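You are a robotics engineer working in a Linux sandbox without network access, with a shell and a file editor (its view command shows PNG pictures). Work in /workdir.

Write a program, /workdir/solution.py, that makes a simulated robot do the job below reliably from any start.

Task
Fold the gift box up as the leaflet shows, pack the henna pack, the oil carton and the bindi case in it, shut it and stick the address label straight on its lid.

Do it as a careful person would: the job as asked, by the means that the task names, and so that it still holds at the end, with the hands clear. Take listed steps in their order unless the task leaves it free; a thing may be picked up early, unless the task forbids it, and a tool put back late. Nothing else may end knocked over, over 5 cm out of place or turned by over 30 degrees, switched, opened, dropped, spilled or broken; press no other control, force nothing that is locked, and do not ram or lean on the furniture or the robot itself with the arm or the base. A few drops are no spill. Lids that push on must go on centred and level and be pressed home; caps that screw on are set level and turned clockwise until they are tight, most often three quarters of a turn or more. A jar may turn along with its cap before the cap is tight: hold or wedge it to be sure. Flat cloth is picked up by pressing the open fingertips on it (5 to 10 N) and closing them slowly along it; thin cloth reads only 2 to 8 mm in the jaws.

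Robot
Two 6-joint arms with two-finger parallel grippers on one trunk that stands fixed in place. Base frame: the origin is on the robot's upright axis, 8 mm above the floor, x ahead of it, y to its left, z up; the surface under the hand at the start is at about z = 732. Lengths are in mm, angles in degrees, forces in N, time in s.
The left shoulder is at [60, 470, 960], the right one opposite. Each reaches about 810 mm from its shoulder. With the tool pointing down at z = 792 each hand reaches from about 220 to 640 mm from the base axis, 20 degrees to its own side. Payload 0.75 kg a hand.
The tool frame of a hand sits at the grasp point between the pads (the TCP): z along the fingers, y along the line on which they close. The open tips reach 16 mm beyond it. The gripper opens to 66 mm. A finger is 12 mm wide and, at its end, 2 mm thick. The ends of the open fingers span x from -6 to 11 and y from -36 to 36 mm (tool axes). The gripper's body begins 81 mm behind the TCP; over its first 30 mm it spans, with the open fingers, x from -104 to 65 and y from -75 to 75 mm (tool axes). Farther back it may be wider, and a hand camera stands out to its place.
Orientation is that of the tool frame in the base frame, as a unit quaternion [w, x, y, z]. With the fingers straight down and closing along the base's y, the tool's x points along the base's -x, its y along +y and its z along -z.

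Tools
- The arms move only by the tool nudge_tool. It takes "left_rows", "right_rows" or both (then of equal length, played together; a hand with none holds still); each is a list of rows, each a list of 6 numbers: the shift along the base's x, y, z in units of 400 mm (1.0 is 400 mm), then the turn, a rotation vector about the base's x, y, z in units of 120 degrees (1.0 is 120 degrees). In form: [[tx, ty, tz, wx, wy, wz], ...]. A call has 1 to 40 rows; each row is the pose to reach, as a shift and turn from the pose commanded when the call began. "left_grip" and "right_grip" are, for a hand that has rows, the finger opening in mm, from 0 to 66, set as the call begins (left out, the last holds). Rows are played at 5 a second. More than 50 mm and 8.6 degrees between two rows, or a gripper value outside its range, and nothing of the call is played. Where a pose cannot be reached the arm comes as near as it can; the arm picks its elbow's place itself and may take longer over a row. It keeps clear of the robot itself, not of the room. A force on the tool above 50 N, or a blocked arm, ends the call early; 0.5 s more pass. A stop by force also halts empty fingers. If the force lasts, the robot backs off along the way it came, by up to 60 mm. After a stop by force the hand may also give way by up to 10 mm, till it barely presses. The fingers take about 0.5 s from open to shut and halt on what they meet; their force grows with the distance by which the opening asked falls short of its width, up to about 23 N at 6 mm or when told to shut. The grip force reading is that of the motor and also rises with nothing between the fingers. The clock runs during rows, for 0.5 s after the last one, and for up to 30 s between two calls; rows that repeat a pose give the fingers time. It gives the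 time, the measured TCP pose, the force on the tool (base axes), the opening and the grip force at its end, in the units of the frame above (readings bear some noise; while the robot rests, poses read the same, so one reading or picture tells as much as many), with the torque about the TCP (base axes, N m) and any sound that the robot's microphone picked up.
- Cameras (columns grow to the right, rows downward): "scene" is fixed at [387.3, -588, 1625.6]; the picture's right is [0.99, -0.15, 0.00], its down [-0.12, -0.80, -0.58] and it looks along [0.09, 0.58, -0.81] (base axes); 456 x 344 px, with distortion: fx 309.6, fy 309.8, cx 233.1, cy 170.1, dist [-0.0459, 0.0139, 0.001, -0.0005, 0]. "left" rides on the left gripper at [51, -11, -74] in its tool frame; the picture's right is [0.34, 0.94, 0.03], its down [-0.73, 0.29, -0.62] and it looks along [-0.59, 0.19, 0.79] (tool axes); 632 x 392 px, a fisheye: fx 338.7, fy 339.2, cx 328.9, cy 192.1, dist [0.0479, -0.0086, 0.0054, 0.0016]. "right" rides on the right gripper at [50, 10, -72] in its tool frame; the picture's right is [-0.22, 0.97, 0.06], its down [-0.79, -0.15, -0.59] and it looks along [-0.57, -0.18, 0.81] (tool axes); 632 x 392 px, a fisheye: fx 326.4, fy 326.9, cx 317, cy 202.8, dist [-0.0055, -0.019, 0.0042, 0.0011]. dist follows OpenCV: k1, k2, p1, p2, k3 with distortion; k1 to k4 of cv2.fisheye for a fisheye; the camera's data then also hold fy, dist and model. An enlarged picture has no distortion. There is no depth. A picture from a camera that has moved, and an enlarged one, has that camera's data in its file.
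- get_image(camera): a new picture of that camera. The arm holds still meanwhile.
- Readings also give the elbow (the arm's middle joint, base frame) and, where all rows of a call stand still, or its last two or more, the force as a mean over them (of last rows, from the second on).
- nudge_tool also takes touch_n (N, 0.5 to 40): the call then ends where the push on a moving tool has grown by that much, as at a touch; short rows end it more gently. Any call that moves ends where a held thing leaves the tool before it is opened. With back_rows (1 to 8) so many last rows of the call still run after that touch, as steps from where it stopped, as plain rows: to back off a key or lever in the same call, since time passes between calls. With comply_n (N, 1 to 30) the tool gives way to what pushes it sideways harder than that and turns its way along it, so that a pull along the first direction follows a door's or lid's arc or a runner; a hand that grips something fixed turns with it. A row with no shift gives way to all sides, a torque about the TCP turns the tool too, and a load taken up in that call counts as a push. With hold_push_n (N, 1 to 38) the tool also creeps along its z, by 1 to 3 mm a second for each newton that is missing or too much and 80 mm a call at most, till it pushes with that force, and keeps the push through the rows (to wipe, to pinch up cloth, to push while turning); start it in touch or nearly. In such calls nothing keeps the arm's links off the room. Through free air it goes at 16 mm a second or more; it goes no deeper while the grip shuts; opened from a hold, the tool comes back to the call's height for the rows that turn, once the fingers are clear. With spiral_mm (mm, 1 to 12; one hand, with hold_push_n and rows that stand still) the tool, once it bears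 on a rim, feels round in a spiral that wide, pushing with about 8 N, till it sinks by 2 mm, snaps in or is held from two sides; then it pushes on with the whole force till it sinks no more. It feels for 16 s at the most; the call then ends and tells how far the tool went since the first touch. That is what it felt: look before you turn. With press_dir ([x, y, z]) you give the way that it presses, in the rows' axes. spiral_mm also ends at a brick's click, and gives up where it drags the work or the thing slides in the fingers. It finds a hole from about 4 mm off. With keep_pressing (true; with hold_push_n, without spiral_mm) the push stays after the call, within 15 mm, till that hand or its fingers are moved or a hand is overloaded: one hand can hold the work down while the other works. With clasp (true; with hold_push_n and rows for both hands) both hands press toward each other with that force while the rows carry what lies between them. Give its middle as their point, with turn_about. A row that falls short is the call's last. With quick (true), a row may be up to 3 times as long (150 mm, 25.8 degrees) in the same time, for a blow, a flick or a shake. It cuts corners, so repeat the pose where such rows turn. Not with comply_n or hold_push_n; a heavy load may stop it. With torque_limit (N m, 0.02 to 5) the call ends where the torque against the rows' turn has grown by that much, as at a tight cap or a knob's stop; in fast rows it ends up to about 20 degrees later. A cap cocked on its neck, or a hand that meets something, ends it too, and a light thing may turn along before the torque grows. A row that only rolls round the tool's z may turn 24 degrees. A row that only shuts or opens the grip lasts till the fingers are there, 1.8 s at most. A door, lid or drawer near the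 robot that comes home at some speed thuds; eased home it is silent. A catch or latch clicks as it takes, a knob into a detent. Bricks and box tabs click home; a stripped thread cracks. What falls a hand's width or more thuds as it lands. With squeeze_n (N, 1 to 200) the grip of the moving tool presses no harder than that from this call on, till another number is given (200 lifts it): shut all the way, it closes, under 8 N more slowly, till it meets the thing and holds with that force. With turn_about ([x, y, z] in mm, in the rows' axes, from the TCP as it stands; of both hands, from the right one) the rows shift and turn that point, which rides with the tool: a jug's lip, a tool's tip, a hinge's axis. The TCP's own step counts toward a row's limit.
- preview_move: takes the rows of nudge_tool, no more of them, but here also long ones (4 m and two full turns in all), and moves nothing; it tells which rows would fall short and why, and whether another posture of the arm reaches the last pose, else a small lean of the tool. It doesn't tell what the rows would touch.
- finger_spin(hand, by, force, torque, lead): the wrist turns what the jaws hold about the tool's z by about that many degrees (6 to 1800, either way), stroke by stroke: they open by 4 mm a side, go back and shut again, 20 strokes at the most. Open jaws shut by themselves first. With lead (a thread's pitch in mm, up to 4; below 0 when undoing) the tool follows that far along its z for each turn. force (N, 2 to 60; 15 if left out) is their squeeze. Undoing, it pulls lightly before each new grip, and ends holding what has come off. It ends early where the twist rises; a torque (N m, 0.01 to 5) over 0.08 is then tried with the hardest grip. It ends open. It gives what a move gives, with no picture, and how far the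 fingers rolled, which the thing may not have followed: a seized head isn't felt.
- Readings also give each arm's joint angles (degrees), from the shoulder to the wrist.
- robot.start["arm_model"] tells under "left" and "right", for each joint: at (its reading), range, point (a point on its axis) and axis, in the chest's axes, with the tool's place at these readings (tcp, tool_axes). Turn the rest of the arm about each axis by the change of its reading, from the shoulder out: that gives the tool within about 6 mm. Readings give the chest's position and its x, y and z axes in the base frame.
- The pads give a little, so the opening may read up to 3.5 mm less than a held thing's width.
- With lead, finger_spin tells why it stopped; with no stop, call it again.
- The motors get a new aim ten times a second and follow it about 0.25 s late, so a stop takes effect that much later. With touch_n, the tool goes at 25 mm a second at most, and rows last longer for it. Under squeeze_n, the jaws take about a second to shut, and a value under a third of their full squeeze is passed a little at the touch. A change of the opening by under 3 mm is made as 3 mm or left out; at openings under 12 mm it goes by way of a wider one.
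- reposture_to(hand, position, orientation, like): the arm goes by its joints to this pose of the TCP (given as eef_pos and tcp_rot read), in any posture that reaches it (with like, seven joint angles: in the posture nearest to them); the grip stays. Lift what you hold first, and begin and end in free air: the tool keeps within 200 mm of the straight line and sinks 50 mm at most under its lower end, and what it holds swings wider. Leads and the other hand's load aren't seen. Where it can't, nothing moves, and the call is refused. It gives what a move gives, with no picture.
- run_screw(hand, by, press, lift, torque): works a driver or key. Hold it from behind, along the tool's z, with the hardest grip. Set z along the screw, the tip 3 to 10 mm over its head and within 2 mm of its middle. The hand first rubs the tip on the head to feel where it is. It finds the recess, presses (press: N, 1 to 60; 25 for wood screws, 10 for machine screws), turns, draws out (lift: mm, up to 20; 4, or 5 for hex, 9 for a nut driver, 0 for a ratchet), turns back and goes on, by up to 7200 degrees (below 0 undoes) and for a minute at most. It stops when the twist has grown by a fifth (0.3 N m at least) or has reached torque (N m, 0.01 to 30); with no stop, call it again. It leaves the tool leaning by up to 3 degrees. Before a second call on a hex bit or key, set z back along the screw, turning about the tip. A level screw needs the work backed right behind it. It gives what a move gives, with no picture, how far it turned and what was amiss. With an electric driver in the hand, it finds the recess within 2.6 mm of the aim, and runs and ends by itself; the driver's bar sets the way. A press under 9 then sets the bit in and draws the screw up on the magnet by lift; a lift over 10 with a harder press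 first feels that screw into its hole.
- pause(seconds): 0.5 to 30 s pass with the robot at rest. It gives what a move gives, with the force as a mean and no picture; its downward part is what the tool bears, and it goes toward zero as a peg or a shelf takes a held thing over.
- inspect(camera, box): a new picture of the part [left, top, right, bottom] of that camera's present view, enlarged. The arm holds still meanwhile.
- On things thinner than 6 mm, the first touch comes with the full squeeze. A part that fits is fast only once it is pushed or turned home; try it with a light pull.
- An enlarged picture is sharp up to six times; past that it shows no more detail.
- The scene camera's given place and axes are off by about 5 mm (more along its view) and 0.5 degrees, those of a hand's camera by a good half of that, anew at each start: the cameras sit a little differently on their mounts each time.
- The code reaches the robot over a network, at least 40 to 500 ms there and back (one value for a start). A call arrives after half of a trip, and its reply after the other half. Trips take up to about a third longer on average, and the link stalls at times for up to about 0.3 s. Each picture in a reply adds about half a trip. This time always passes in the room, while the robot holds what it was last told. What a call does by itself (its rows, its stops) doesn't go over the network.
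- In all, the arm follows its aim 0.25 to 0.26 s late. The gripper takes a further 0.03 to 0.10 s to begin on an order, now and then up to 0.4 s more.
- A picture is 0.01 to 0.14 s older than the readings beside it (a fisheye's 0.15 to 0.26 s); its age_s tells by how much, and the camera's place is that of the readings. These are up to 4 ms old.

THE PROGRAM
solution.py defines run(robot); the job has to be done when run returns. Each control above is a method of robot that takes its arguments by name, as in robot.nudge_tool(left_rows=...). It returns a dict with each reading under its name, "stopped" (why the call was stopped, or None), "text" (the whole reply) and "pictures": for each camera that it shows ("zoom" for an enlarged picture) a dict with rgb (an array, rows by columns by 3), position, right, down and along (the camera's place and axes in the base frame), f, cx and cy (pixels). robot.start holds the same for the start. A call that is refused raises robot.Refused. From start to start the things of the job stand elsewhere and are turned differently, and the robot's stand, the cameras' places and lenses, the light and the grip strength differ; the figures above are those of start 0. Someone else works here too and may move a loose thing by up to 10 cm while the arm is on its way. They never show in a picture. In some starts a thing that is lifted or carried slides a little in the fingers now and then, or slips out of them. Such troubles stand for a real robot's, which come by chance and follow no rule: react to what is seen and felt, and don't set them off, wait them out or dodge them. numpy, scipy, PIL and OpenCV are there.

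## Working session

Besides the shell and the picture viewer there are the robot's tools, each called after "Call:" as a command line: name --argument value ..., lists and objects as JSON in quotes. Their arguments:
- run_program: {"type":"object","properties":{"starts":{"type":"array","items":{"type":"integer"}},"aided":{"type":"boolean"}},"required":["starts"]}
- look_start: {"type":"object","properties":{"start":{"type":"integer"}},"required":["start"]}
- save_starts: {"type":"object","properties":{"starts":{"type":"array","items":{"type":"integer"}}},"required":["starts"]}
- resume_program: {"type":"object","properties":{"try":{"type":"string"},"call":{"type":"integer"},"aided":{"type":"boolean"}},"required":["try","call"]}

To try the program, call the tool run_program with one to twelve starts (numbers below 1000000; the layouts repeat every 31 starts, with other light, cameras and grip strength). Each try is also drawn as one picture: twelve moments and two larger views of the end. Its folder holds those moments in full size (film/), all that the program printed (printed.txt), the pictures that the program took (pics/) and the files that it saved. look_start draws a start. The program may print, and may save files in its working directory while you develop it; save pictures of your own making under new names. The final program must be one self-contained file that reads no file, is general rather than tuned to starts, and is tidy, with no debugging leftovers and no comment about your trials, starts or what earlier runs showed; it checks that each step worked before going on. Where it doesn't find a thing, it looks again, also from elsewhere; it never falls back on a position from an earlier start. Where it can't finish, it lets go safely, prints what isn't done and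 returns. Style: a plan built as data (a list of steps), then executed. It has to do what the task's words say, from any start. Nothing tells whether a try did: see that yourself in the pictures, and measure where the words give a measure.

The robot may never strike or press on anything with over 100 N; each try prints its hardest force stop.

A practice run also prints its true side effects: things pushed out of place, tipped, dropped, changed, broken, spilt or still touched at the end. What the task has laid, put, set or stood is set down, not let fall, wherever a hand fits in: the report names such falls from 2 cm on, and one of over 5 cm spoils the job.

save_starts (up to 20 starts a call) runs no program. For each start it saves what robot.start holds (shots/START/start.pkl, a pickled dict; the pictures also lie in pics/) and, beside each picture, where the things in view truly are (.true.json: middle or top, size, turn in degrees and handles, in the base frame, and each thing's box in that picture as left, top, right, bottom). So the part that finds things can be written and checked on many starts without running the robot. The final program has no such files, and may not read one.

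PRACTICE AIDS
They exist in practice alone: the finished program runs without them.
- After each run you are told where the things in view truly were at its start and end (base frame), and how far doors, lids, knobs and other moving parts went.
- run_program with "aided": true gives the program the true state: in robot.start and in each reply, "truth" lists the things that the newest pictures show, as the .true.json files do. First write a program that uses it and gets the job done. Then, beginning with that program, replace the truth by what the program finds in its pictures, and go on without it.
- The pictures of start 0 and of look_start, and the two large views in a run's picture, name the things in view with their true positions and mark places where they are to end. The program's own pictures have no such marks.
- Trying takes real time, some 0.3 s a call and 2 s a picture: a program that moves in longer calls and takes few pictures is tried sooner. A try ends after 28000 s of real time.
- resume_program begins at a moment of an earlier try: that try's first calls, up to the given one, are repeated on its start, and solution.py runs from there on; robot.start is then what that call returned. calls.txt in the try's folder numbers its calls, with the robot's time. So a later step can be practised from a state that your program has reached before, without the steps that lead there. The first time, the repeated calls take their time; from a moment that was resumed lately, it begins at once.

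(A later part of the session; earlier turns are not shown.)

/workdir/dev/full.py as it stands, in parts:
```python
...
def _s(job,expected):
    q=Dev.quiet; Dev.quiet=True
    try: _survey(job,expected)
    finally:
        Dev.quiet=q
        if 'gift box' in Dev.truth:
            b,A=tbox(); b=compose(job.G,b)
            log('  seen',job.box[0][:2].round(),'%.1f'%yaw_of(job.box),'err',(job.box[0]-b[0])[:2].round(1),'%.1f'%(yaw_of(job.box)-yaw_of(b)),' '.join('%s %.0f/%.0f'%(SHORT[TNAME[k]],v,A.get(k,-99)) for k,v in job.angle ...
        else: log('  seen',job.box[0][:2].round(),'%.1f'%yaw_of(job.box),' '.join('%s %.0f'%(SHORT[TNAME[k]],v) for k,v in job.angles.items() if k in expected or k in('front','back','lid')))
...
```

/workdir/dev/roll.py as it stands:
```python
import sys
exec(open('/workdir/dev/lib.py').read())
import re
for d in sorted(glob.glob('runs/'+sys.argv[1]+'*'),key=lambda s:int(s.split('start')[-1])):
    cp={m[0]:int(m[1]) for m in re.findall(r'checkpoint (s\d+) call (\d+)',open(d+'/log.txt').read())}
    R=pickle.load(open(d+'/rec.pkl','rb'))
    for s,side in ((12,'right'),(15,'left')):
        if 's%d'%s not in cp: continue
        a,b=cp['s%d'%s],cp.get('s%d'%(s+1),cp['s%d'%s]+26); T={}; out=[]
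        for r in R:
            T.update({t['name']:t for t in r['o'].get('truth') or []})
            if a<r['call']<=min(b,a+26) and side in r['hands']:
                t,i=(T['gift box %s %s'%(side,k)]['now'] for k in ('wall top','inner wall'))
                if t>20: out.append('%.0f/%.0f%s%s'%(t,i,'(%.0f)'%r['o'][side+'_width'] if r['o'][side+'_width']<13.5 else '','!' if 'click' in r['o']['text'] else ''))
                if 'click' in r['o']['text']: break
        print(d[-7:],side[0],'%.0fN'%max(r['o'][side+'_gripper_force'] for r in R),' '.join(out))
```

```bash
cd /workdir && cat src/60_pack.py src/65_label.py src/70_plan.py
```

```text
    # ------------------------------------------------------------ packing

    def way_in(self, slot, along, width=30):
        """Waypoints that bring a gift to its slot, tilted so that the hand clears the walls and the open lid."""
        x, y, roll, tilt, slide = slot
        r = (attitude(tilt, 0, roll) if roll == -90 else attitude(0, tilt, roll)) @ ry(along)
        low = vec(x, y, CARD + 4 + GRASP_HEIGHT + width / 2 * abs(sin(tilt)))
        return ([at(point, attitude(15, 0, roll) @ ry(along)) for point in ((-30, 185, 100), (-25, 60, 100))]
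                + [at(low - distance * r[:, 2], r) for distance in (70, 35, 0)] + [at(low + (slide, 0, 0), r)])

    def best_grasp(self, gift, slot):
        """The most upright fingertip pose that takes a gift by its long sides, and its lean along the gift."""
        arm, obstacles, found = self.arms["left"], self.obstacles(), []
        leans = [along for along in ((0, -8, 8, -16, 16) if slot[2] == -90 else (0, 8, 16))
                 if all(arm.reaches(self.placed("left", waypoint)[:2]) for waypoint in self.way_in(slot, along))]
        for turn, along, across in itertools.product((0, 180), leans, (0, -6, 6, -12, 12, -18, 18)):
            rotation = gift.pose[1] @ rz(turn) @ rx(across) @ ry(along) @ DOWN
            position = gift.pose[0] + (GRASP_HEIGHT - gift.size[2] / 2 + abs(sin(across)) * gift.size[1] / 2) * UP
            way = [(position + z * UP, rotation) for z in (0, 40, 80)]
            if all(arm.reaches(pose, 2) for pose in way):
                cramped = max(0, 10 - min(clearance(pose, obstacles) for pose in way))
                found.append((abs(along) + 2 * abs(across) + 3 * cramped + abs(arm.joints_for(way[0])[5] + 60) / 40, way[0], along))
        if not found:
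            raise Failed(f"the {gift.name} is out of reach")
        return min(found, key=lambda entry: entry[0])[1:]

    def approach(self, name, slot):
        """Bring the open fingers over a gift; if it is no longer under them, find it anew."""
        gift = self.find(name)
        for _ in range(3):
            (position, rotation), along = self.best_grasp(gift, slot)
            self.travel("left", (position, rotation), 90)
            self.rig.move({"left": [(position + 40 * UP, rotation)]}, 120, dwell=1)
            seen, (share,) = fit_block([self.rig.look("left")], gift, (3, 3, 0.01, 0.01, 0.01, 3, 0.01, 0.01, 0.01))
            log('  hover', seen.pose[0] - gift.pose[0], share)  # DEV
            if share > 0.3 and np.linalg.norm(seen.pose[0] - gift.pose[0]) < 5:
                break
            before, gift = gift, self.find(name)
            if np.linalg.norm(before.pose[0] - gift.pose[0]) < 4:
                self.travel("left", (position, rotation), 90)
                break
        return gift, (position, rotation), along

    def holds(self, gift):
        return gift.size[1] - 7 < self.arms["left"].width < gift.size[1] + 13

    def watch_box(self):
        """Set the right hand's camera on the box; gives a test of whether the box is still where it was."""
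        self.move("right", [at((-15, 270, 150), attitude(10, 28, -90))], 150, grip=66, dwell=1)
        views = [self.rig.look("right")]
        state = refine_box(views, self.box, self.angles, [])
        before = agreement(views, *state)

        def unmoved():
            now = agreement([self.rig.look("right")], *state)
            log('  watch %.0f -> %.0f of %d' % (before.sum(), now.sum(), np.count_nonzero(before)))  # DEV
            return now[before > 0].sum() >= 0

        return unmoved

    def pack(self, name, slot):
        if self.better_place(FOR_PACKING):
            self.make_room(FOR_PACKING)
        box_unmoved = self.watch_box()
        gift, (position, rotation), along = self.approach(name, slot)
        above = position + 80 * UP, rotation
        self.rig.move({"left": [(position + 30 * UP, rotation)]}, 100, {"left": min(66, gift.size[1] + 21)}, 1)
        self.rig.move({"left": [(position, rotation)]}, 50, dwell=1)
        self.rig.move({"left": [(position, rotation)]}, grips={"left": 0}, dwell=6, squeeze_n=GENTLE_GRIP)
        if not self.holds(gift):
            raise Failed(f"the fingers missed the {name}")
        try:
            self.rig.move({"left": [above]})
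            self.put(gift, slot, along, box_unmoved)
        except Failed:
            if self.holds(gift) and name in self.things:
                self.travel("left", above, 90, load=gift.size[0])
                self.rig.move({"left": [above, (position + 2 * UP, rotation)]}, 60)
            raise

    def put(self, gift, slot, along, box_unmoved):
        arm = self.arms["left"]
        width = arm.width + 1
        way = self.way_in(slot, along, width)
        self.travel("left", self.placed("left", way[0]), 90, load=gift.size[0])
        if not box_unmoved():
            raise Failed("the box has moved")
        for path, speed in ((way[:4], 100), (way[4:], 40)):
            self.move("left", path, speed, dwell=1)
            if not self.holds(gift):
                del self.things[gift.name]
                raise Failed(f"the {gift.name} slipped out of the fingers")
            if np.linalg.norm(arm.tip[0] - arm.goal[0]) > 12:
                self.move("left", way[3::-1], 60)
                raise Failed(f"something is in the {gift.name}'s way")
        self.rig.grip("left", np.hypot(width, gift.size[2]) + 2.5, squeeze_n=200)
        del self.things[gift.name]
        self.move("left", way[3:4], 40)
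        self.move("left", way[2::-1], 140)

    def packed(self, name):
        """Whether a gift's colour shows in the box."""
        views, size = self.survey({}), USUAL_SIZES[name]
        inside = apply(self.box, list(itertools.product(range(-46, 47, 2), range(-76, 77, 2), (CARD + size[2],))))
        areas = [4 * np.nansum(sample(tinted(view, name), view.project(inside))) for view in views]
        log('  packed', name, vec(*areas) / size[0] / size[1])  # DEV
        return name not in self.things and max(areas) > 0.1 * size[0] * size[1]

    # ------------------------------------------------------------ shutting

    def lid_crease(self, point, flat, lid=None):
        pose = panel_poses(self.angles if lid is None else dict(self.angles, lid=lid))["lid"]
        return Hinge(apply(pose, vec(*point, CARD / 2)), pose[1] @ vec(*flat, 0), pose[1] @ UP), pose[1] @ ry(90)

    def twist(self, starts, hinge, r, radius, angle):
        """Take a free panel, which stands at its start angle, in each hand; then bend them over in turn."""
        def spot(a, back=0.0):
            return at(hinge.behind(a, radius, 0), matrix_of(a * np.cross(hinge.flat, hinge.square)) @ r, (2, 0, back - 6))

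        for hand, start in starts.items():
            self.move(hand, [spot(start, 50)], 140, grip=40)
            self.move(hand, [spot(start)], 80)
            self.rig.grip(hand, 0)
        held = {}
        for hand, start in starts.items():
            angles = [a for a in sweep(start, angle, 5) if self.can_follow(hand, [spot(a)])]
            held[hand] = angles[-1]
            self.move(hand, [spot(a) for a in angles], 60)
            self.wait(11)
            self.move(hand, [spot(a) for a in angles[::-1] if a > 0.41 * held[hand]], 80)
        for hand, angle in held.items():
            self.move(hand, [spot(KEPT_SHARE * angle)], 80)
            self.rig.grip(hand, 20)
            self.move(hand, [spot(KEPT_SHARE * angle, 50), spot(0, 50)], 100)

    def bend_wings(self):
        hinge, lid = self.lid_crease((174, 77), (0, 1))
        self.move(HANDS, [at((20, 150, 180), attitude(0, 21, -90))], 150)
        self.twist({hand: self.angles[hand + " wing"] for hand in HANDS}, hinge, lid @ attitude(0, 21, -90), 32, 126)
        self.move(HANDS, [at((30, 160, 170), attitude(0, 25, -90))], 150)

    def crease_wings(self):
        """Fold both wings on with one fingertip each, and close the other fingers on the lid's back."""
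        def spot(a, width, back=0.0):
            return at(hinge.behind(a, 29), lid @ attitude(0, 68, -90), (-5, -width / 2, back))

        (hinge, lid), first = self.lid_crease((168, 77), (0, 1)), min(self.angles[hand + " wing"] for hand in HANDS)
        self.move(HANDS, [at((30, 160, 170), attitude(0, 25, -90)), spot(first, 36, 32)], 140, grip=36)
        self.move(HANDS, [spot(first, 36, 8)] + [spot(a, 36) for a in sweep(first, 115)], 50)
        for a, width in ((127, 26), (140, 21.5), (152, 16.5)):
            self.move(HANDS, [spot(a, width)], 50, grip=width)
        self.wait(10)
        position, r, _ = spot(a, width)
        self.move(HANDS, [at(position + (-6, 8, 0), r)], 50, grip=50)
        self.move(HANDS, [at(position + (-10, 60, 15), r)], 80)

    def pin_wall(self, hand):
        """Hold the box down by a side wall's top, clear of the lid's way."""
        r, edge = attitude(0, 37, 0), (2, 2, 0)
        self.move(hand, [at((0, 86, z), r, edge) for z in (95, 64)], 150, grip=0, dwell=1)
        self.move(hand, [at((0, 86, 56), r, edge, down * UP) for down in (0, -21)], 30)

    def bend_flap(self):
        hand, (hinge, lid) = self.near, self.lid_crease((202.6, 63), (1, 0))
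        self.pin_wall(OTHER[hand])
        self.move(hand, [at((0, 160, 190), attitude(0, 45, 20))], 150)
        self.twist({hand: self.angles["flap"]}, hinge, lid @ attitude(0, 66, 90), 27, 100)
        self.move(hand, [at((0, 160, 190), attitude(0, 45, 20))], 150)

    def shut_lid(self):
        """Swing the lid down with one fingertip on its back and one bending the flap just enough to pass the front wall.

        The flap keeps its spring, which holds the lid shut.
        """
        def astride(lid, flap, force, width=29, back=0.0):
            hinge, axes = self.lid_crease((202.6, 35), (1, 0), lid)
            return at(hinge.behind(flap, 27), axes @ attitude(-8 - lid / 4.5, 14, -90), (2, -width / 2, back), -force * hinge.flat)

        def on_top(lid, force, above=0.0):
            hinge, _ = self.lid_crease((181, 35), (1, 0), lid)
            return at(hinge.behind(0, 0) + above * UP, attitude(4, 6, -90), (2, 18, 0), -force * UP)

        hand, lid, flap = self.near, self.angles["lid"], self.angles["flap"]
        self.pin_wall(OTHER[hand])
        self.move(hand, [at((20, 130, 215), attitude(0, 25, -90)), astride(lid, flap, 0, 34, 32)], 140, grip=34)
        self.move(hand, [astride(lid, flap, 0, 34, 8)] + [astride(lid, a, (a - flap) / 12, 34) for a in sweep(flap, 100)], 50)
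        self.move(hand, [astride(lid, 100, 4)], grip=29)
        self.move(hand, [astride(a, np.interp(a, (30, 55), (100, 112)), 5) for a in sweep(lid, 72, 5)], 60)
        self.move(hand, [astride(72, 100, 0)], 40)
        self.move(hand, [on_top(75, 2)], 80, grip=36)
        self.move(hand, [on_top(a, 3) for a in sweep(80, 90, 5)] + [on_top(90, 9)], 40)
        self.wait(15)
        self.move(hand, [on_top(90, 0), on_top(90, 0, 60)], 40)

    def is_shut(self):
        self.angles["flap"] = 90
        self.survey({"lid": 91})
        return self.angles["lid"] > 85.5

    # ------------------------------------------------------------ the label

    def peel_label(self):
        """Hook the label's free end upward with one fingertip, pinch it and peel it off the feeder."""
        self.rest(HANDS)
        edge, hinge = compose(self.find(LABEL).pose, (vec(-15, 0, 0), np.eye(3))), Hinge((0, 0, 0), (-1, 0, 0))

        def spot(point, width):
            return at(point, r, (2, -width / 2, -10))

        for lean in (15, 12, 9, 6):
            r = attitude(lean, 0, -90)
            if all(self.is_free("right", self.placed("right", spot((-32, 0, z), 66), edge)[:2]) for z in (0, 40)):
                break
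        self.travel("right", self.placed("right", spot((-32, 0, 40), 66), edge), 105)
        self.move("right", [spot((-32, 0, 1), 66)], 60, dwell=1, frame=edge)
        self.move("right", [spot(hinge.behind(a, 23 - a / 40, 0), 66) for a in sweep(0, 58)], 25, dwell=1, frame=edge)
        for width, dwell in ((44, 0), (22, 0), (0, 4)):
            self.move("right", [spot(hinge.behind(58, 21.5, 0), width)], 55, width, dwell, edge)
        self.move("right", [spot(point, 0) for point in ((0, 0, 45), (15, 0, 75), (25, 0, 110))], 30, frame=edge)

    def holds_label(self):
        """Hold the label aslant over the lid, and see with the other hand's camera how it sits in the fingers."""
        self.things.pop(LABEL, None)
        over = self.placed("right", at((0, 0, LID_HEIGHT + 58), attitude(42, 0, -90)))
        self.travel("right", over, 150)
        self.rig.move({"right": [over]}, dwell=1)
        guess = Block(LABEL, (apply(self.arms["right"].tip, (2, 0, 22.6)), self.box[1] @ ry(48)), USUAL_SIZES[LABEL])
        views = []
        for point, r in (((45, 105, 140), attitude(-12, 25, -105)), ((90, 85, 150), attitude(-12, 18, -130))):
            self.move("left", [at(point, r)], 150, grip=66, dwell=1)
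            views.append(self.rig.look("left"))
        self.stand_by("left")
        label, shares = fit_block(views, guess, (4, 4, 0.01, 0.01, 4, 8, 3, 3, 0.01), (30, 20, 12, 8, 5, 4))
        log('  in hand', shares, apply(invert(guess.pose), label.pose[0]), turn_of(guess.pose[1].T @ label.pose[1]))  # DEV
        if shares.min() > 0.4:
            self.things[LABEL] = label
        return LABEL in self.things

    def stick_label(self):
        """Set the label's far end on the lid, lay it down, pin that end, let go and press the rest on."""
        hinge, (centre, axes) = Hinge((LID_MIDDLE + 39, 0, LID_HEIGHT), (-1, 0, 0)), self.things[LABEL].pose
        pinch, r = self.unplaced("right", self.arms["right"].tip, (centre, axes))
        r = ry(48) @ rz(atan2(r[1, 2], r[0, 2])) @ ry(-48) @ attitude(42, 0, -90)
        path = [hinge.behind(a, 39 - pinch[0] - (48 - a) / 20, 0) + (0, pinch[1], 0) for a in sweep(48, 8)]
        self.move("right", [at(point, r) for point in [path[0] + 8 * UP] + path], 30)
        pressing, edge = attitude(-10, 55, -90), (10, 0, 0)

        def press(x, above=0.0, force=0.0):
            return at((LID_MIDDLE + x, 0, LID_HEIGHT + above), pressing, edge, -force * UP)

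        self.move("left", [at((25, 120, 130), pressing, edge), press(27, 10)], 140, grip=0)
        self.move("left", [press(27), press(27, 0, 7)], 30, dwell=2)
        self.move("right", [at(path[-1], r, (0, -5, 0))], 30, grip=10, dwell=2)
        self.move("right", [at(path[-1] + shift, r, (0, -5, 0)) for shift in ((-20, 0, 6), (-25, 20, 40))], 35)
        self.stand_by("right")
        for x in sweep(32, -32, 13):
            self.move("left", [press(x, 12), press(x), press(x, 0, 6), press(x, 0, 6), press(x), press(x, 12)], 40)

    def label_sits(self):
        """Whether the label is seen to lie straight in the middle of the lid."""
        self.survey({"lid": 91})
        self.rest("right")
        views = list(itertools.islice(self.look_round("left", apply(self.box, (LID_MIDDLE, 0, LID_HEIGHT)), 210), 2))
        guess = search_block(views, LABEL, USUAL_SIZES[LABEL], self.box[0][2] + LID_HEIGHT, self.box[0], 60)
        label, shares = fit_block(views, guess, (4, 4, 1, 1, 2, 5, 0.01, 0.01, 0.01), (6, 4, 4))
        position, _ = pose = compose(invert(self.box), label.pose)
        log('  label', shares, position, yaw_of(pose))  # DEV
        return shares.min() > 0.5 and np.hypot(position[0] - LID_MIDDLE, position[1]) < 15 and abs(wrap(yaw_of(pose), 180)) < 8


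# ---------------------------------------------------------------- the plan

Step = collections.namedtuple("Step", "title action check tries", defaults=(3,))


def make_plan(job):
    def find(name):
        return Step(f"find the {name}", lambda: job.find(name), lambda: name in job.things, 2)

    def place(title, needs):
        return Step(f"make room to {title}", lambda: job.make_room(needs), lambda: not job.better_place(needs), 6)

    def fold(title, action, angle, slack, *panels):
        return Step(title, action, lambda: job.stands(dict.fromkeys(panels, angle), slack))

    def ears(side):
        return fold(f"fold in the {side} ears", lambda: job.fold_ears(side), 96, 16, f"{side} back ear", f"{side} front ear")

    def pack(name, *slot):
        return Step(f"pack the {name}", lambda: job.pack(name, slot), lambda: job.packed(name), 4)

    return [
        Step("find the flat box", job.calibrate, lambda: job.box is not None),
        find(BOARD),
        find(LABEL),
        place("fold", FOR_FOLDING),
        fold("raise the front wall", job.raise_front, 40, 20, "front"),
        fold("crease the front wall", job.crease_front, 84, 16, "front"),
        fold("raise the back wall", job.raise_back, 62, 22, "back"),
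        fold("crease the back wall", job.crease_back, 84, 16, "back"),
        ears("left"),
        ears("right"),
        fold("square the front and back walls", job.square_walls, 87, 10, "front", "back"),
        fold("raise the right side wall", lambda: job.raise_side("right"), 48, 20, "right outer"),
        Step("roll in the right side wall", job.roll_right_side, lambda: job.side_locked("right")),
        place("fold the left side wall", FOR_LEFT_WALL),
        fold("raise the left side wall", lambda: job.raise_side("left"), 48, 20, "left outer"),
        Step("roll in the left side wall", job.roll_left_side, lambda: job.side_locked("left")),
        place("pack", FOR_PACKING),
        pack(HENNA, 29, 0, -90, 28, 0),
        pack(OIL, -2, -34, -90, 11, 0),
        pack(BINDI, -19, 38, -180, -7, 6),
        place("shut the lid", FOR_SHUTTING),
        fold("bend the lid's wings", job.bend_wings, 76, 15, "left wing", "right wing"),
        fold("crease the lid's wings", job.crease_wings, 90, 16, "left wing", "right wing"),
        fold("bend the tuck flap", job.bend_flap, 60, 16, "flap"),
        Step("shut the lid", job.shut_lid, job.is_shut, 1),
        Step("peel the label off its feeder", job.peel_label, job.holds_label),
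        Step("stick the label on the lid", job.stick_label, job.label_sits, 1),
    ]


def carry_out(job, step):
    for _ in range(step.tries):
        try:
            step.action()
        except Failed as trouble:
            print(f"Trouble at '{step.title}': {trouble}.")
            log('TROUBLE', traceback.format_exc())  # DEV
            job.draw_back()
        if step.check():
            return
        log('CHECK FAILED', step.title)  # DEV
    raise Failed("its check failed")


def run(robot):
    job = Job(Rig(robot))
    plan = make_plan(job)
    try:
        while plan:
            carry_out(job, plan[0])
            plan.pop(0)
        print("The box is folded, packed, shut and labelled.")
    except (Failed, robot.Refused) as trouble:
        print(f"Could not {plan[0].title}: {trouble}. Not done: {'; '.join(step.title for step in plan)}.")
        with contextlib.suppress(Failed, robot.Refused):
            job.draw_back()
    if job.box:
        with contextlib.suppress(Failed, robot.Refused):
            job.rest(HANDS)
```

```bash
cd /workdir && sed -i 's/    try: _survey(job,expected)/    try: return _survey(job,expected)/' dev/full.py && ./V 081_start0 15 15 170 | head -70; python3 dev/roll.py 081
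```

```text
#### 15 roll in the left side wall
#330 R [-15 -175 125] e[0.2 0.9 1.9] F[-3 -2 2] w66 | Lo=49 
#331 R [-3 -85 72] e[-2.1 -1.1 -1.2] F[-3 -5 1] w26 |  
#332 R [-3 -85 12] e[-2.5 0.6 -0.8] F[-0 1 2] w26 |  
#333 R [-3 -85 12] e[-2.7 -0.4 -2.3] F[-2 -4 2] w8 | box[376,48,734] Rfe=90 Rbe=90 Ri=96 
#334 R [-3 -85 9] e[-2.8 -0.1 0.3] F[-2 -3 24] w8 | Rt=85 
#335 L [-3 195 61] e[-0.8 0.2 0 ] F[-0 -1 2] w0 R [-3 -85 9] e[-2.8 -0.3 -0.1] F[-2 -3 23] w8 | Rt=87 Ri=93 
#336 L [-3 125 97] e[0.8 1.3 0.2] F[-3 3 1] w0 R [-3 -85 9] e[-2.8 -0.3 -0.2] F[-1 -2 22] w8 | Lo=69 Lt=2 Li=2 Rt=88 Ri=92 
#337 L [-2 122 94] e[0.5 0.5 0.3] F[-3 3 2] w52 R [-3 -85 9] e[-2.8 -0.3 -0.3] F[-2 -1 22] w8 | Lo=83 Lt=4 Li=3 Rt=89 
#338 L [-2 76 34] e[-0.9 -2 0.7] F[-0 -1 4] w53 R [-3 -85 9] e[-2.6 -0.3 -0.6] F[-1 0 22] w8 | Lfe=94 Lo=88 Lt=98 Li=17 Rt=90 Ri=90 
#339 L [-3 70 35] e[0.2 0.5 -0.2] F[-1 4 3] w42 R [-3 -85 9] e[-2.6 -0.3 -0.7] F[-1 1 22] w8 | Lfe=93 Li=21 
#340 L [-3 73 26] e[-0.3 -2.5 1.7] F[-3 3 4] w36 R [-3 -85 9] e[-2.6 -0.3 -0.7] F[-1 1 22] w8 | Lfe=92 Lbe=90 Li=36 Rt=91 
#341 R [-6 -85 8] e[0.1 -0.1 0.3] F[-1 -2 3] w8 | Lbe=89 
#342 R [-6 -85 8] e[-0.4 0.3 0.2] F[-0 0 -0] w38 | Rfe=89 Rbe=89 Rt=90 Ri=89 
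#343 R [-6 -85 75] e[0.4 -0.8 -1.2] F[-0 1 -3] w38 |  
#344 R [-6 -85 75] e[0.1 -0.9 -1.2] F[1 -1 -3] w38 |  
#345 R [-15 -175 125] e[1.2 0.9 0.1] F[4 4 -1] w38 | Li=37 
#346 L [-3 73 11] e[-1.3 -1 1.3] F[-2 2 3] w36 | Lfe=90 Lbe=90 Lo=89 Li=52 
#347 L [-3 76 10] e[-0.7 -1.5 1.4] F[-3 3 2] w30 | box[376,50,734] y-1 Lfe=89 Lbe=89 Li=58 
#348 L [-3 85 12] e[0.2 -1.7 1.3] F[2 -5 -2] w9 | Lfe=90 Lbe=90 Lo=90 Lt=70 Li=110 
#349 L [-3 85 12] e[0.4 -2.4 1.7] F[1 -0 0] w16 | box[376,51,734] y-2 Lfe=89 Lbe=89 Lo=89 Lt=73 Li=100 
#350 L [-3 85 12] e[0.2 -0.1 0.2] F[3 -3 -3] w15 | box[375,54,734] 
#351 L [-3 85 12] e[0.4 0.7 0.3] F[3 -4 0] w8 | box[376,52,736] y-1 t2 Lfe=90 Lbe=90 Lo=90 Lt=72 Li=108 
#352 L [-3 85 12] e[-1.2 0.9 1.4] F[-1 3 3] w11 | box[376,51,735] t1 Lt=76 Li=105 
#353 L [-3 85 12] e[-0.7 0.1 1.6] F[1 -2 -1] w15 | box[376,51,734] t0 Lt=77 Li=102 
#354 L [-3 85 12] e[0.5 0.4 0.4] F[2 -3 -3] w15 |  
#355 L [-3 85 12] e[0.9 0.6 0.6] F[4 -4 -1] w8 | box[376,52,739] t3 Lt=80 Li=100 ['heard: click']
#356 L [-3 85 12] e[-1.3 0.5 0.5] F[-2 4 2] w11 | box[375,51,735] y0 t0 Lt=82 Li=99 
#357 L [-3 85 12] e[-0.8 -0.4 0.9] F[1 -1 -1] w15 | box[376,50,734] Lbe=89 Lt=81 Li=98 
#358 L [-3 85 12] e[-0.1 0.1 0.1] F[2 -3 -3] w15 | box[376,51,734] y-1 Lfe=89 
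#359 L [-3 85 12] e[-0.2 0.5 0.1] F[2 -4 -1] w8 | box[376,52,740] t4 Lt=83 
#360 L [-3 85 12] e[-1 0 2.1] F[-0 3 4] w11 | box[375,51,736] t1 Lfe=90 Lbe=90 Lt=85 Li=96 
#361 L [-3 85 12] e[-0.4 0.2 2.5] F[-1 1 -1] w15 | box[375,51,734] t0 Lbe=89 Lt=84 Li=95 
#362 L [-3 85 12] e[-0.6 0.3 0.3] F[3 -4 -2] w15 | box[376,51,734] Lfe=89 
#363 L [-3 85 12] e[-0.3 0.6 0.4] F[4 -3 0] w8 | box[376,52,740] t4 Lt=86 
#364 L [-3 85 12] e[-1.8 0.3 0.8] F[-2 5 2] w11 | box[376,51,735] t1 Lfe=90 Lbe=90 Lt=87 Li=93 
#365 L [-3 85 12] e[-1.4 -0.5 1.1] F[0 -1 0] w30 | box[376,50,734] t0 Lbe=89 Lt=86 
#366 L [-3 85 66] e[-0.3 -0.5 -0.3] F[3 -4 -3] w30 |  
  seen [378.  48.] -0.7 err [-0.7 -0. ] 0.5 Lfe 95/90 Lo 89/90 Lt 85/86 Li 108/93 Rw 0/-8
CHECK FAILED roll in the left side wall
#376 R [-15 -175 125] e[0.4 -1.1 0.6] F[3 3 -1] w66 |  
#377 R [-3 -85 72] e[-1.8 -1 -0.5] F[-3 -4 0] w26 |  
#378 R [-3 -85 12] e[-1.9 -0.3 -0.2] F[1 1 1] w26 |  
#379 R [-3 -85 12] e[-2.1 -0.9 -1 ] F[-2 -3 3] w8 | box[376,48,734] Rfe=90 Rbe=90 Ri=90 
#380 R [-3 -85 9] e[-2 -0.6 1.8] F[-1 -3 24] w8 |  
#381 L [2 114 48] e[-1 0.6 1 ] F[0 0 2] w66 R [-3 -85 9] e[-2.1 -0.6 1.5] F[-2 -2 24] w8 | Rt=92 Ri=89 
#382 L [2 58 58] e[-2 -2.3 0.8] F[-4 6 2] w66 R [-3 -85 9] e[-2.1 -0.6 1.5] F[-3 -7 23] w8 | Lbe=90 Ri=88 
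#383 L [-3 70 35] e[-1.6 1.5 -2.3] F[-3 4 1] w42 R [-3 -85 9] e[-2.2 -0.8 0.6] F[-2 -2 25] w8 | Lbe=89 Rt=94 Ri=87 
#384 L [-3 73 26] e[-1.1 1.9 -1.9] F[-3 5 1] w36 R [-3 -85 9] e[-2.2 -0.8 0.6] F[-2 -3 24] w8 | Ri=86 
#385 R [-5 -86 10] e[0.1 -0.2 0.2] F[-0 -2 2] w8 |  
#386 R [-5 -86 10] e[-0.5 0.3 0.1] F[0 -0 -0] w38 | Rfe=89 Rbe=89 Rt=93 
#387 R [-5 -86 75] e[0.6 -0.8 -1.9] F[2 -0 -3] w38 |  
#388 R [-5 -86 75] e[0.5 -0.9 -1.8] F[-0 0 -3] w38 |  
#389 R [-15 -175 125] e[0.9 -0.1 0.2] F[4 4 -1] w38 |  
#390 L [-3 73 11] e[-1.3 1.9 -2 ] F[-2 4 3] w36 |  
#391 L [-3 76 10] e[0 0.3 0.3] F[-3 5 2] w30 |  
#392 L [-3 85 12] e[-0.5 -3.2 2.8] F[3 -4 -1] w9 | box[377,49,737] y0 t2 Lbe=90 Li=94 
#393 L [-3 85 12] e[-0.3 -3.5 2.8] F[1 -2 -0] w15 | box[377,49,734] t0 Lfe=89 Lbe=89 
#394 L [-3 85 12] e[-0.6 -0.2 0.1] F[3 -4 -3] w15 | box[377,50,734] y-1 
#395 L [-3 85 12] e[-0.2 -0.1 0.2] F[4 -3 -0] w8 | box[377,52,736] t1 Lt=87 
#396 L [-3 85 12] e[-1.2 0.6 0.6] F[-1 4 2] w11 | box[377,51,735] y0 Lfe=90 Lbe=90 Lt=88 Li=92 
#397 L [-3 85 12] e[-0.9 0 1 ] F[1 -1 -0] w15 | box[377,51,734] t0 Lbe=89 Lt=87 
#398 L [-3 85 12] e[-0 1.1 0.6] F[3 -4 -4] w15 | box[377,52,734] y-1 Lfe=89 
#399 L [-3 85 12] e[0.1 1.1 0.5] F[2 -3 -1] w8 | box[377,53,738] t3 Lt=88 
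#400 L [-3 85 12] e[-0.6 1.6 0.6] F[-1 5 3] w11 | box[377,52,735] t0 Lfe=90 Lbe=90 Lt=90 Li=91 
#401 L [-3 85 12] e[-0.3 1 0.9] F[1 -1 -0] w15 | box[377,52,734] Lbe=89 Lt=88 
#402 L [-3 85 12] e[-0.3 -0.3 0.2] F[3 -4 -3] w15 |  
#403 L [-3 85 12] e[-0.3 -0.2 0.1] F[2 -4 -0] w8 | box[377,51,740] t4 Lfe=89 Lt=90 
#404 L [-3 85 12] e[-1.1 -0.9 1.9] F[-0 3 3] w11 | box[376,50,736] t1 Lfe=90 Lbe=90 Lt=91 Li=90 
#405 L [-3 85 12] e[-0.5 -0.6 2.2] F[-0 1 1] w15 | box[376,50,734] t0 Lbe=89 Lt=90 
_start0 r 24N 98/16 98/22 98/36 98/41 98/50 98/58 69/111(9) 71/104 71/104 72/109(8) 75/105(11) 76/103 77/102 77/103(9) 80/101(11)!
_start0 l 24N 98/17 98/21 98/36 98/52 98/58 70/110(9) 73/100 73/100 72/108(8) 76/105(11) 77/102 77/102 80/100(8)!
_start1 r 33N 97/22 97/28 98/42 98/54 98/60 68/112(9) 71/106 71/106 71/109(8) 81/99(10)!
_start1 l 33N 98/20 98/24 98/40 98/53 98/59 69/112(9) 71/103 71/103 73/107(8) 81/99(10)!
_start2 r 33N 98/17 98/23 98/36 98/38 98/51 93/64 68/112(9) 71/105 71/105 71/109(8) 89/92(11)!
_start2 l 34N 99/18 99/24 98/38 98/41 98/53 98/58 68/112(9) 71/105 71/105 74/106(8) 84/96(10)!
_start6 r 23N 68/53 72/53 77/63 77/74 77/83 68/112(9) 67/109 67/109 68/112(9) 72/108(11) 69/110 68/109 68/112(9) 72/109(11) 69/109 68/108 68/112(9) 72/108(12)
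_start6 l 23N 98/16 98/23 98/36 98/36 98/51 98/60 70/110(9) 71/105 70/105 72/108(8) 80/100(11)!
_start9 r 27N 68/49 78/47 87/50 98/50 97/59 68/112(9) 71/104 71/104 70/110(8) 86/94(12)!
_start9 l 26N 99/14 99/19 99/36 99/36 99/48 99/58 69/111(9) 71/106 71/106 74/106(8) 87/93(10)!
start13 r 33N 98/18 98/21 98/38 98/39 98/51 99/56 68/112(9) 71/106 71/106 71/109(8) 88/92(11)!
start13 l 33N 98/18 98/24 99/38 98/53 98/61 69/111(9) 71/105 71/105 74/106(8) 84/96(10)!
start16 r 34N 75/43 84/40 96/40 98/50 98/58 66/114(9) 71/105 71/104 69/111(8) 86/95(11)!
start16 l 34N 100/20 98/28 98/45 98/50 98/59 67/113(9) 72/102 73/100 72/108(8) 84/97(10)!
start17 r 34N 99/15 99/21 99/35 99/37 99/50 99/57 70/110(9) 71/104 71/104 72/109(8) 81/99(10)!
start17 l 33N 98/16 98/21 98/35 98/37 98/51 98/59 69/111(9) 72/102 72/102 76/104(8) 82/99(10)!
```

```bash
cd /workdir && ./V 081_start16 11 11 170 | head -50; ./R 081 | sed -n '/start16/,/start17/p' | cut -c1-150
```

```text
#### 11 raise the right side wall
#222 L [-62 42 73] e[-1.1 1.9 -3 ] F[-3 4 2] w26 | F=81 B=79 Rbe=90 
TROUBLE Traceback (most recent call last):
<run_path>.Failed: the left hand cannot reach along its path
#223 L [-63 46 72] e[0.4 0.5 -0.7] F[3 -6 -2] w26 |  
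#224 L [-64 46 73] e[0.3 0.4 -0.9] F[3 -4 -4] w46 |  
#225 L [-68 71 105] e[-0.6 -0.7 -0.6] F[2 -4 -3] w46 |  
#226 R [-19 -173 126] e[-0 0 0.6] F[1 1 -3] w66 |  
#227 R [-20 -173 127] e[-0.5 -0.1 0.4] F[0 0 -2] w66 |  
#228 R [-26 -187 165] e[-0.2 0.9 0.8] F[1 0 -4] w66 |  
  seen [357. -72.] 6.1 err [-0.9 -0.4] -0.2 Ro 1/0
CHECK FAILED raise the right side wall
#237 L [-61 42 73] e[-0.7 1.4 -1.6] F[-2 4 2] w26 |  
#238 L [-56 42 36] e[-0.3 0.6 -0.3] F[-1 2 4] w26 |  
#239 L [-56 42 36] e[0 0.7 -0.5] F[-2 3 2] w2 | box[359,-72,746] 
#240 L [-43 42 63] e[-0.3 1.3 -0.7] F[-3 4 2] w2 | box[361,-72,759] y7 t15 B=76 
#241 R [-18 -172 16] e[-0.6 -0.9 -0.9] F[1 1 2] w66 | box[361,-72,760] 
#242 R [-18 -162 14] e[-1.2 1.6 -0.8] F[-3 -3 2] w66 | box[361,-72,759] 
#243 L [-56 42 33] e[0.2 -0.8 2.2] F[-0 2 24] w2 | box[361,-73,746] t0 F=79 Ro=8 Rt=4 Ri=4 
#244 L [-56 42 33] e[0.5 -0.9 2.1] F[1 0 19] w2 R [-18 -44 107] e[-1.6 -0.9 -1.5] F[-5 -5 -0] w66 | box[362,-73,746] Rfe=98 Ro=92 Rt=10 Ri=8 
#246 L [-56 42 33] e[0.3 -0.4 2 ] F[-0 1 23] w2 R [-16 -139 134] e[-0.2 -0.1 0.5] F[3 3 -1] w66 | box[361,-72,746] Rfe=94 Ri=1 
TROUBLE Traceback (most recent call last):
<run_path>.Failed: the left hand cannot reach along its path
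#247 L [-57 44 38] e[0.9 -1.5 1.5] F[0 -2 -3] w22 | y6 F=81 Lfe=74 
#248 L [-61 69 70] e[-0.7 -0.1 -0.5] F[2 -4 -4] w22 | Ro=50 
#249 R [-17 -140 138] e[-1.2 -0.2 -0.6] F[2 2 -1] w66 |  
#250 R [-17 -140 139] e[-0.6 -0 0.5] F[3 2 -0] w66 |  
#251 R [-21 -151 178] e[0.2 -0.7 0.7] F[-1 -0 -4] w66 |  
  seen [360. -71.] 6.4 err [-0.9  0.1] -0.0 Lfe 92/74 Ro 51/50
== checkpoint s12 call 260 t 536 cpu 25 box[361, -72, 746] y6 t0 F=81? B=76? lid=9? Lfe=74 Lbe=93? Lw=-4 Rfe=94 Rbe=90 Ro=50 Ri=1
== 081_start16 s17 call 380 t 753 cpu 35
#### 0 find the flat box
#### 1 find the gift board
  found gift board err [ 1.3 -0.8  0.5] -0.4 [-14.1 -14.   -0. ]
#### 2 find the address label
  found address label err [-0.3  0.9 -0.1] 0.6 [-0.5 -0.2  0.2]
#### 3 make room to fold
  seen [317. -61.] 0.3 err [-0.6 -0.6] 0.0 
  place [363.   -75.   746.06] 4 cost 35 now 149
  seen [364. -76.] 4.4 err [-0.8 -0.9] -0.1 
  place [363.   -75.   746.06] 4 cost 35 now 34
#### 4 raise the front wall
  seen [365. -75.] 5.5 err [-0.7 -1.4] -0.1 F 28/27
#### 5 crease the front wall
  seen [366. -74.] 5.6 err [-0.9 -0.8] -0.0 F 82/81
#### 6 raise the back wall
  seen [358. -71.] 5.6 err [-0.6 -0.6] 0.1 B 63/56 lid 0/10 Lw 0/-5
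#### 7 crease the back wall
  seen [358. -70.] 5.5 err [-0.6 -0.6] -0.1 B 79/79 Lw 0/-5
#### 8 fold in the left ears
  seen [356. -71.] 6.0 err [-0.7 -0.6] -0.1 Lfe 92/92 Lbe 94/93
#### 9 fold in the right ears
  seen [355. -69.] 5.9 err [-1.1 -0.2] -0.1 Rfe 95/94 Rbe 93/152
#### 10 square the front and back walls
  seen [357. -72.] 6.2 err [-0.9 -0.3] -0.1 F 82/81 B 80/80
#### 11 raise the right side wall
<run_path>.Failed: the left hand cannot reach along its path
  seen [357. -72.] 6.1 err [-0.9 -0.4] -0.2 Ro 1/0
CHECK FAILED raise the right side wall
<run_path>.Failed: the left hand cannot reach along its path
  seen [360. -71.] 6.4 err [-0.9  0.1] -0.0 Lfe 92/74 Ro 51/50
#### 12 roll in the right side wall
  seen [363. -72.] 5.2 err [-1.6 -0.3] -0.3 Lfe 92/79 Lw 0/-5 Ro 89/90 Rt 90/85 Ri 90/94
#### 13 make room to fold the left side wall
  seen [363. -72.] 5.2 err [-1.7 -0.4] -0.4 Lfe 92/79 Lw 0/-5 Rt 90/85 Ri 90/94
  place [357.   -50.   746.06] 4 cost 12 now 14
  place [357.   -50.   746.06] 4 cost 12 now 14
#### 14 raise the left side wall
  seen [368. -74.] 4.4 err [-0.8 -0.3] -0.3 Lw 0/-5 Lo 50/49 Rt 90/85
#### 15 roll in the left side wall
  seen [379. -77.] 5.1 err [-1.1  0.2] -0.4 Lw 0/-5 Lo 91/90 Lt 90/83 Li 90/96
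#### 16 make room to pack
  seen [379. -77.] 5.3 err [-1.1 -0. ] -0.1 Lw 0/-5 Lt 90/83 Li 90/96
  place [363.   -20.   746.06] -8 cost 10 now 149
  seen [363. -21.] -8.1 err [-0.9 -0.3] -0.3 Lw 0/-5 Lt 90/83 Li 90/96
  place [363.   -20.   746.06] -8 cost 10 now 13
#### 17 pack the henna pack
  place [363.   -20.   746.06] -8 cost 10 now 13
  found henna pack err [ 0.2 -0.3 -0.6] -0.4 [-2.6 -0.6 -1.3]
  hover [ 0.04 -1.45  0.  ] 0.6081081081081081
  seen [374. -24.] -7.6 err [-0.6 -0. ] -0.0 Lw 0/-5 Lt 90/83 Li 90/96
TypeError: 'NoneType' object is not iterable
== 081_start17 s17 call 403 t 850 cpu 36
```

```bash
cd /workdir && sed -n 85,165p src/10_geometry.py; cat src/45_needs.py; cat D; cat build.py
```

```text
def apply(pose, points):
    return np.asarray(points, float) @ pose[1].T + pose[0]


def blend(a, b, share):
    return a[0] + share * (b[0] - a[0]), matrix_of(share * turn_of(b[1] @ a[1].T)) @ a[1]


def yaw_of(pose):
    return atan2(pose[1][1, 0], pose[1][0, 0])


def apart(a, b):
    return np.linalg.norm(a[0] - b[0]) + 2 * abs(wrap(yaw_of(a) - yaw_of(b)))


UP = vec(0, 0, 1)
DOWN = ry(180)

# ---------------------------------------------------------------- arm kinematics

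UPPER_ARM, FOREARM, WRIST_TO_TCP, ELBOW_CRANK = 305.94, 300.0, 199.8, 11.31
TCP_TO_TIP = 16.0
JOINT_LOW = vec(-173, -100, 22, -173, 8, -173)
JOINT_HIGH = vec(173, 68, 174, 173, 123, 173)


def shoulder(hand):
    return vec(60, 470 * SIDE[hand], 960)


def chain(hand, q):
    """The TCP pose, and a point on each joint's axis and that axis."""
    s = -SIDE[hand]
    waist = rz(s * q[0])
    fore = waist @ ry(q[1] + q[2])
    rolled = fore @ rz(s * q[3])
    tool = rolled @ ry(q[4]) @ rz(s * q[5])
    root = shoulder(hand)
    elbow = root + waist @ ry(q[1] + ELBOW_CRANK)[:, 2] * UPPER_ARM
    wrist = elbow + fore[:, 2] * FOREARM
    points = np.array([root, root, elbow, wrist, wrist, wrist])
    axes = np.array([s * UP, waist[:, 1], waist[:, 1], s * fore[:, 2], rolled[:, 1], s * tool[:, 2]])
    return (wrist + tool[:, 2] * WRIST_TO_TCP, tool), points, axes


def forward(hand, q):
    return chain(hand, q)[0]


def inverse(hand, pose):
    """Joint angles, elbow up, for a TCP pose."""
    s = -SIDE[hand]
    w = pose[0] - pose[1][:, 2] * WRIST_TO_TCP - shoulder(hand)
    bearing, reach = atan2(w[1], w[0]), np.linalg.norm(w)
    lift = acos((UPPER_ARM ** 2 + reach ** 2 - FOREARM ** 2) / (2 * UPPER_ARM * reach))
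    bend = acos((reach ** 2 - UPPER_ARM ** 2 - FOREARM ** 2) / (2 * UPPER_ARM * FOREARM))
    upper = atan2(np.hypot(w[0], w[1]), w[2]) - lift - ELBOW_CRANK
    elbow = bend + ELBOW_CRANK
    m = (rz(bearing) @ ry(upper + elbow)).T @ pose[1]
    return vec(s * bearing, upper, elbow, s * atan2(m[1, 2], m[0, 2]), acos(m[2, 2]), s * atan2(m[2, 1], -m[2, 0]))


def gravity_load(hand, q):
    """Rough torque of the arm's own weight on each joint, in N m."""
    (_, tool), points, axes = chain(hand, q)
    root, elbow, wrist = points[0], points[2], points[3]
    links = ((0.8, root + 0.7 * (elbow - root), 2), (0.75, elbow + 0.6 * (wrist - elbow), 3),
             (0.9, wrist + tool @ vec(-12, 0, 90), 6))
    load = np.zeros(6)
    for mass, centre, n in links:
        lever = centre - points[:n]
        load[:n] += 0.00981 * mass * (lever[:, 0] * axes[:n, 1] - lever[:, 1] * axes[:n, 0])
    return load


def read_pose(reply, hand):
    w, x, y, z = reply[hand + "_tcp_rot"]
    return vec(*reply[hand + "_eef_pos"]), Rotation.from_quat([x, y, z, w]).as_matrix()


# ---------------------------------------------------------------- what each stage asks of the box's place

# In the box's frame: the outlines that must clear the gift board and the taller label feeder, the points that must lie
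# on the table, and the farthest place of a wrist (of the nearer hand, if none is named). Then the box's x and y ranges.
Needs = collections.namedtuple("Needs", "low high footing hand wrist xs ys")
TABLE_SLANT = 14  # the most by which the table's edge, which the blank clears at first, is taken to run askew
FLOOR = both_halves([(-46, 82), (46, 82)])
AROUND_WALLS = both_halves([(-100, 150), (60, 150)])
AROUND_BLANK = [(-115, -200), (-80, -272), (20, -272), (40, -232), (125, -215), (135, -150), (250, -130),
                (250, 130), (135, 150), (125, 215), (30, 260), (-45, 260), (-115, 200)]
FOR_FOLDING = Needs(OUTLINE, AROUND_BLANK, [(-113, 29), (-113, -29), (-30, -205)], None, (115, 66, 195), (369, 380), (-100, 100))
FOR_LEFT_WALL = Needs([(-46, -82), (46, -82), (46, 195), (0, 215), (-45, 215)], AROUND_WALLS,
                      FLOOR + [(-30, 205)], "right", (-55, 85, 280), (360, 390), (-100, 100))
FOR_PACKING = Needs(both_halves([(-46, 85), (52, 95)]), AROUND_WALLS, FLOOR, "left", (-57, -25, 300), (362, 385), (-60, 40))
FOR_SHUTTING = Needs(FLOOR, AROUND_WALLS, FLOOR, None, (0, 90, 280), (362, 380), (-45, 45))

#!/bin/bash
cd /workdir; python3 dev/dryfull.py "${1:-list(range(20))}" 2>&1 | grep -v "shut_lid . card.*rail\|fold_ears.*wing\|raise_side.*lid\|drag_box.*cam\|watch\|hands 7 rail\|raise_side R card -13 cam" | sed 's/[0-9]* incomplete//g' | awk 'NF' | cut -c1-120 | head -${2:-40}
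import sys,glob,base64,zlib,re,pickle
src=''.join(open(f).read() for f in sorted(glob.glob('/workdir/src/*.py')))
if sys.argv[1]=='final':
    out='\n'.join(l for l in src.split('\n') if not l.endswith('# DEV'))
else:
    st=[]
    for run,cp in zip(sys.argv[2::2],sys.argv[3::2]):
        d=sorted(glob.glob('/workdir/runs/'+run+'*'))[0]; raw=pickle.load(open(f'{d}/states.pkl','rb'))[cp]
        st.append(base64.b64encode(zlib.compress(raw)).decode())
        print('resume',d.split('/')[-1],'call',pickle.loads(raw)['calls'])
    out=src+open('/workdir/dev/model.py').read()+open('/workdir/dev/hooks.py').read()+open('/workdir/dev/survey.py').read()+'\nSTATE=%r\n'%st+open('/workdir/dev/'+sys.argv[1]+'.py').read()
compile(out,'solution.py','exec'); open('/workdir/solution.py','w').write(out)
```

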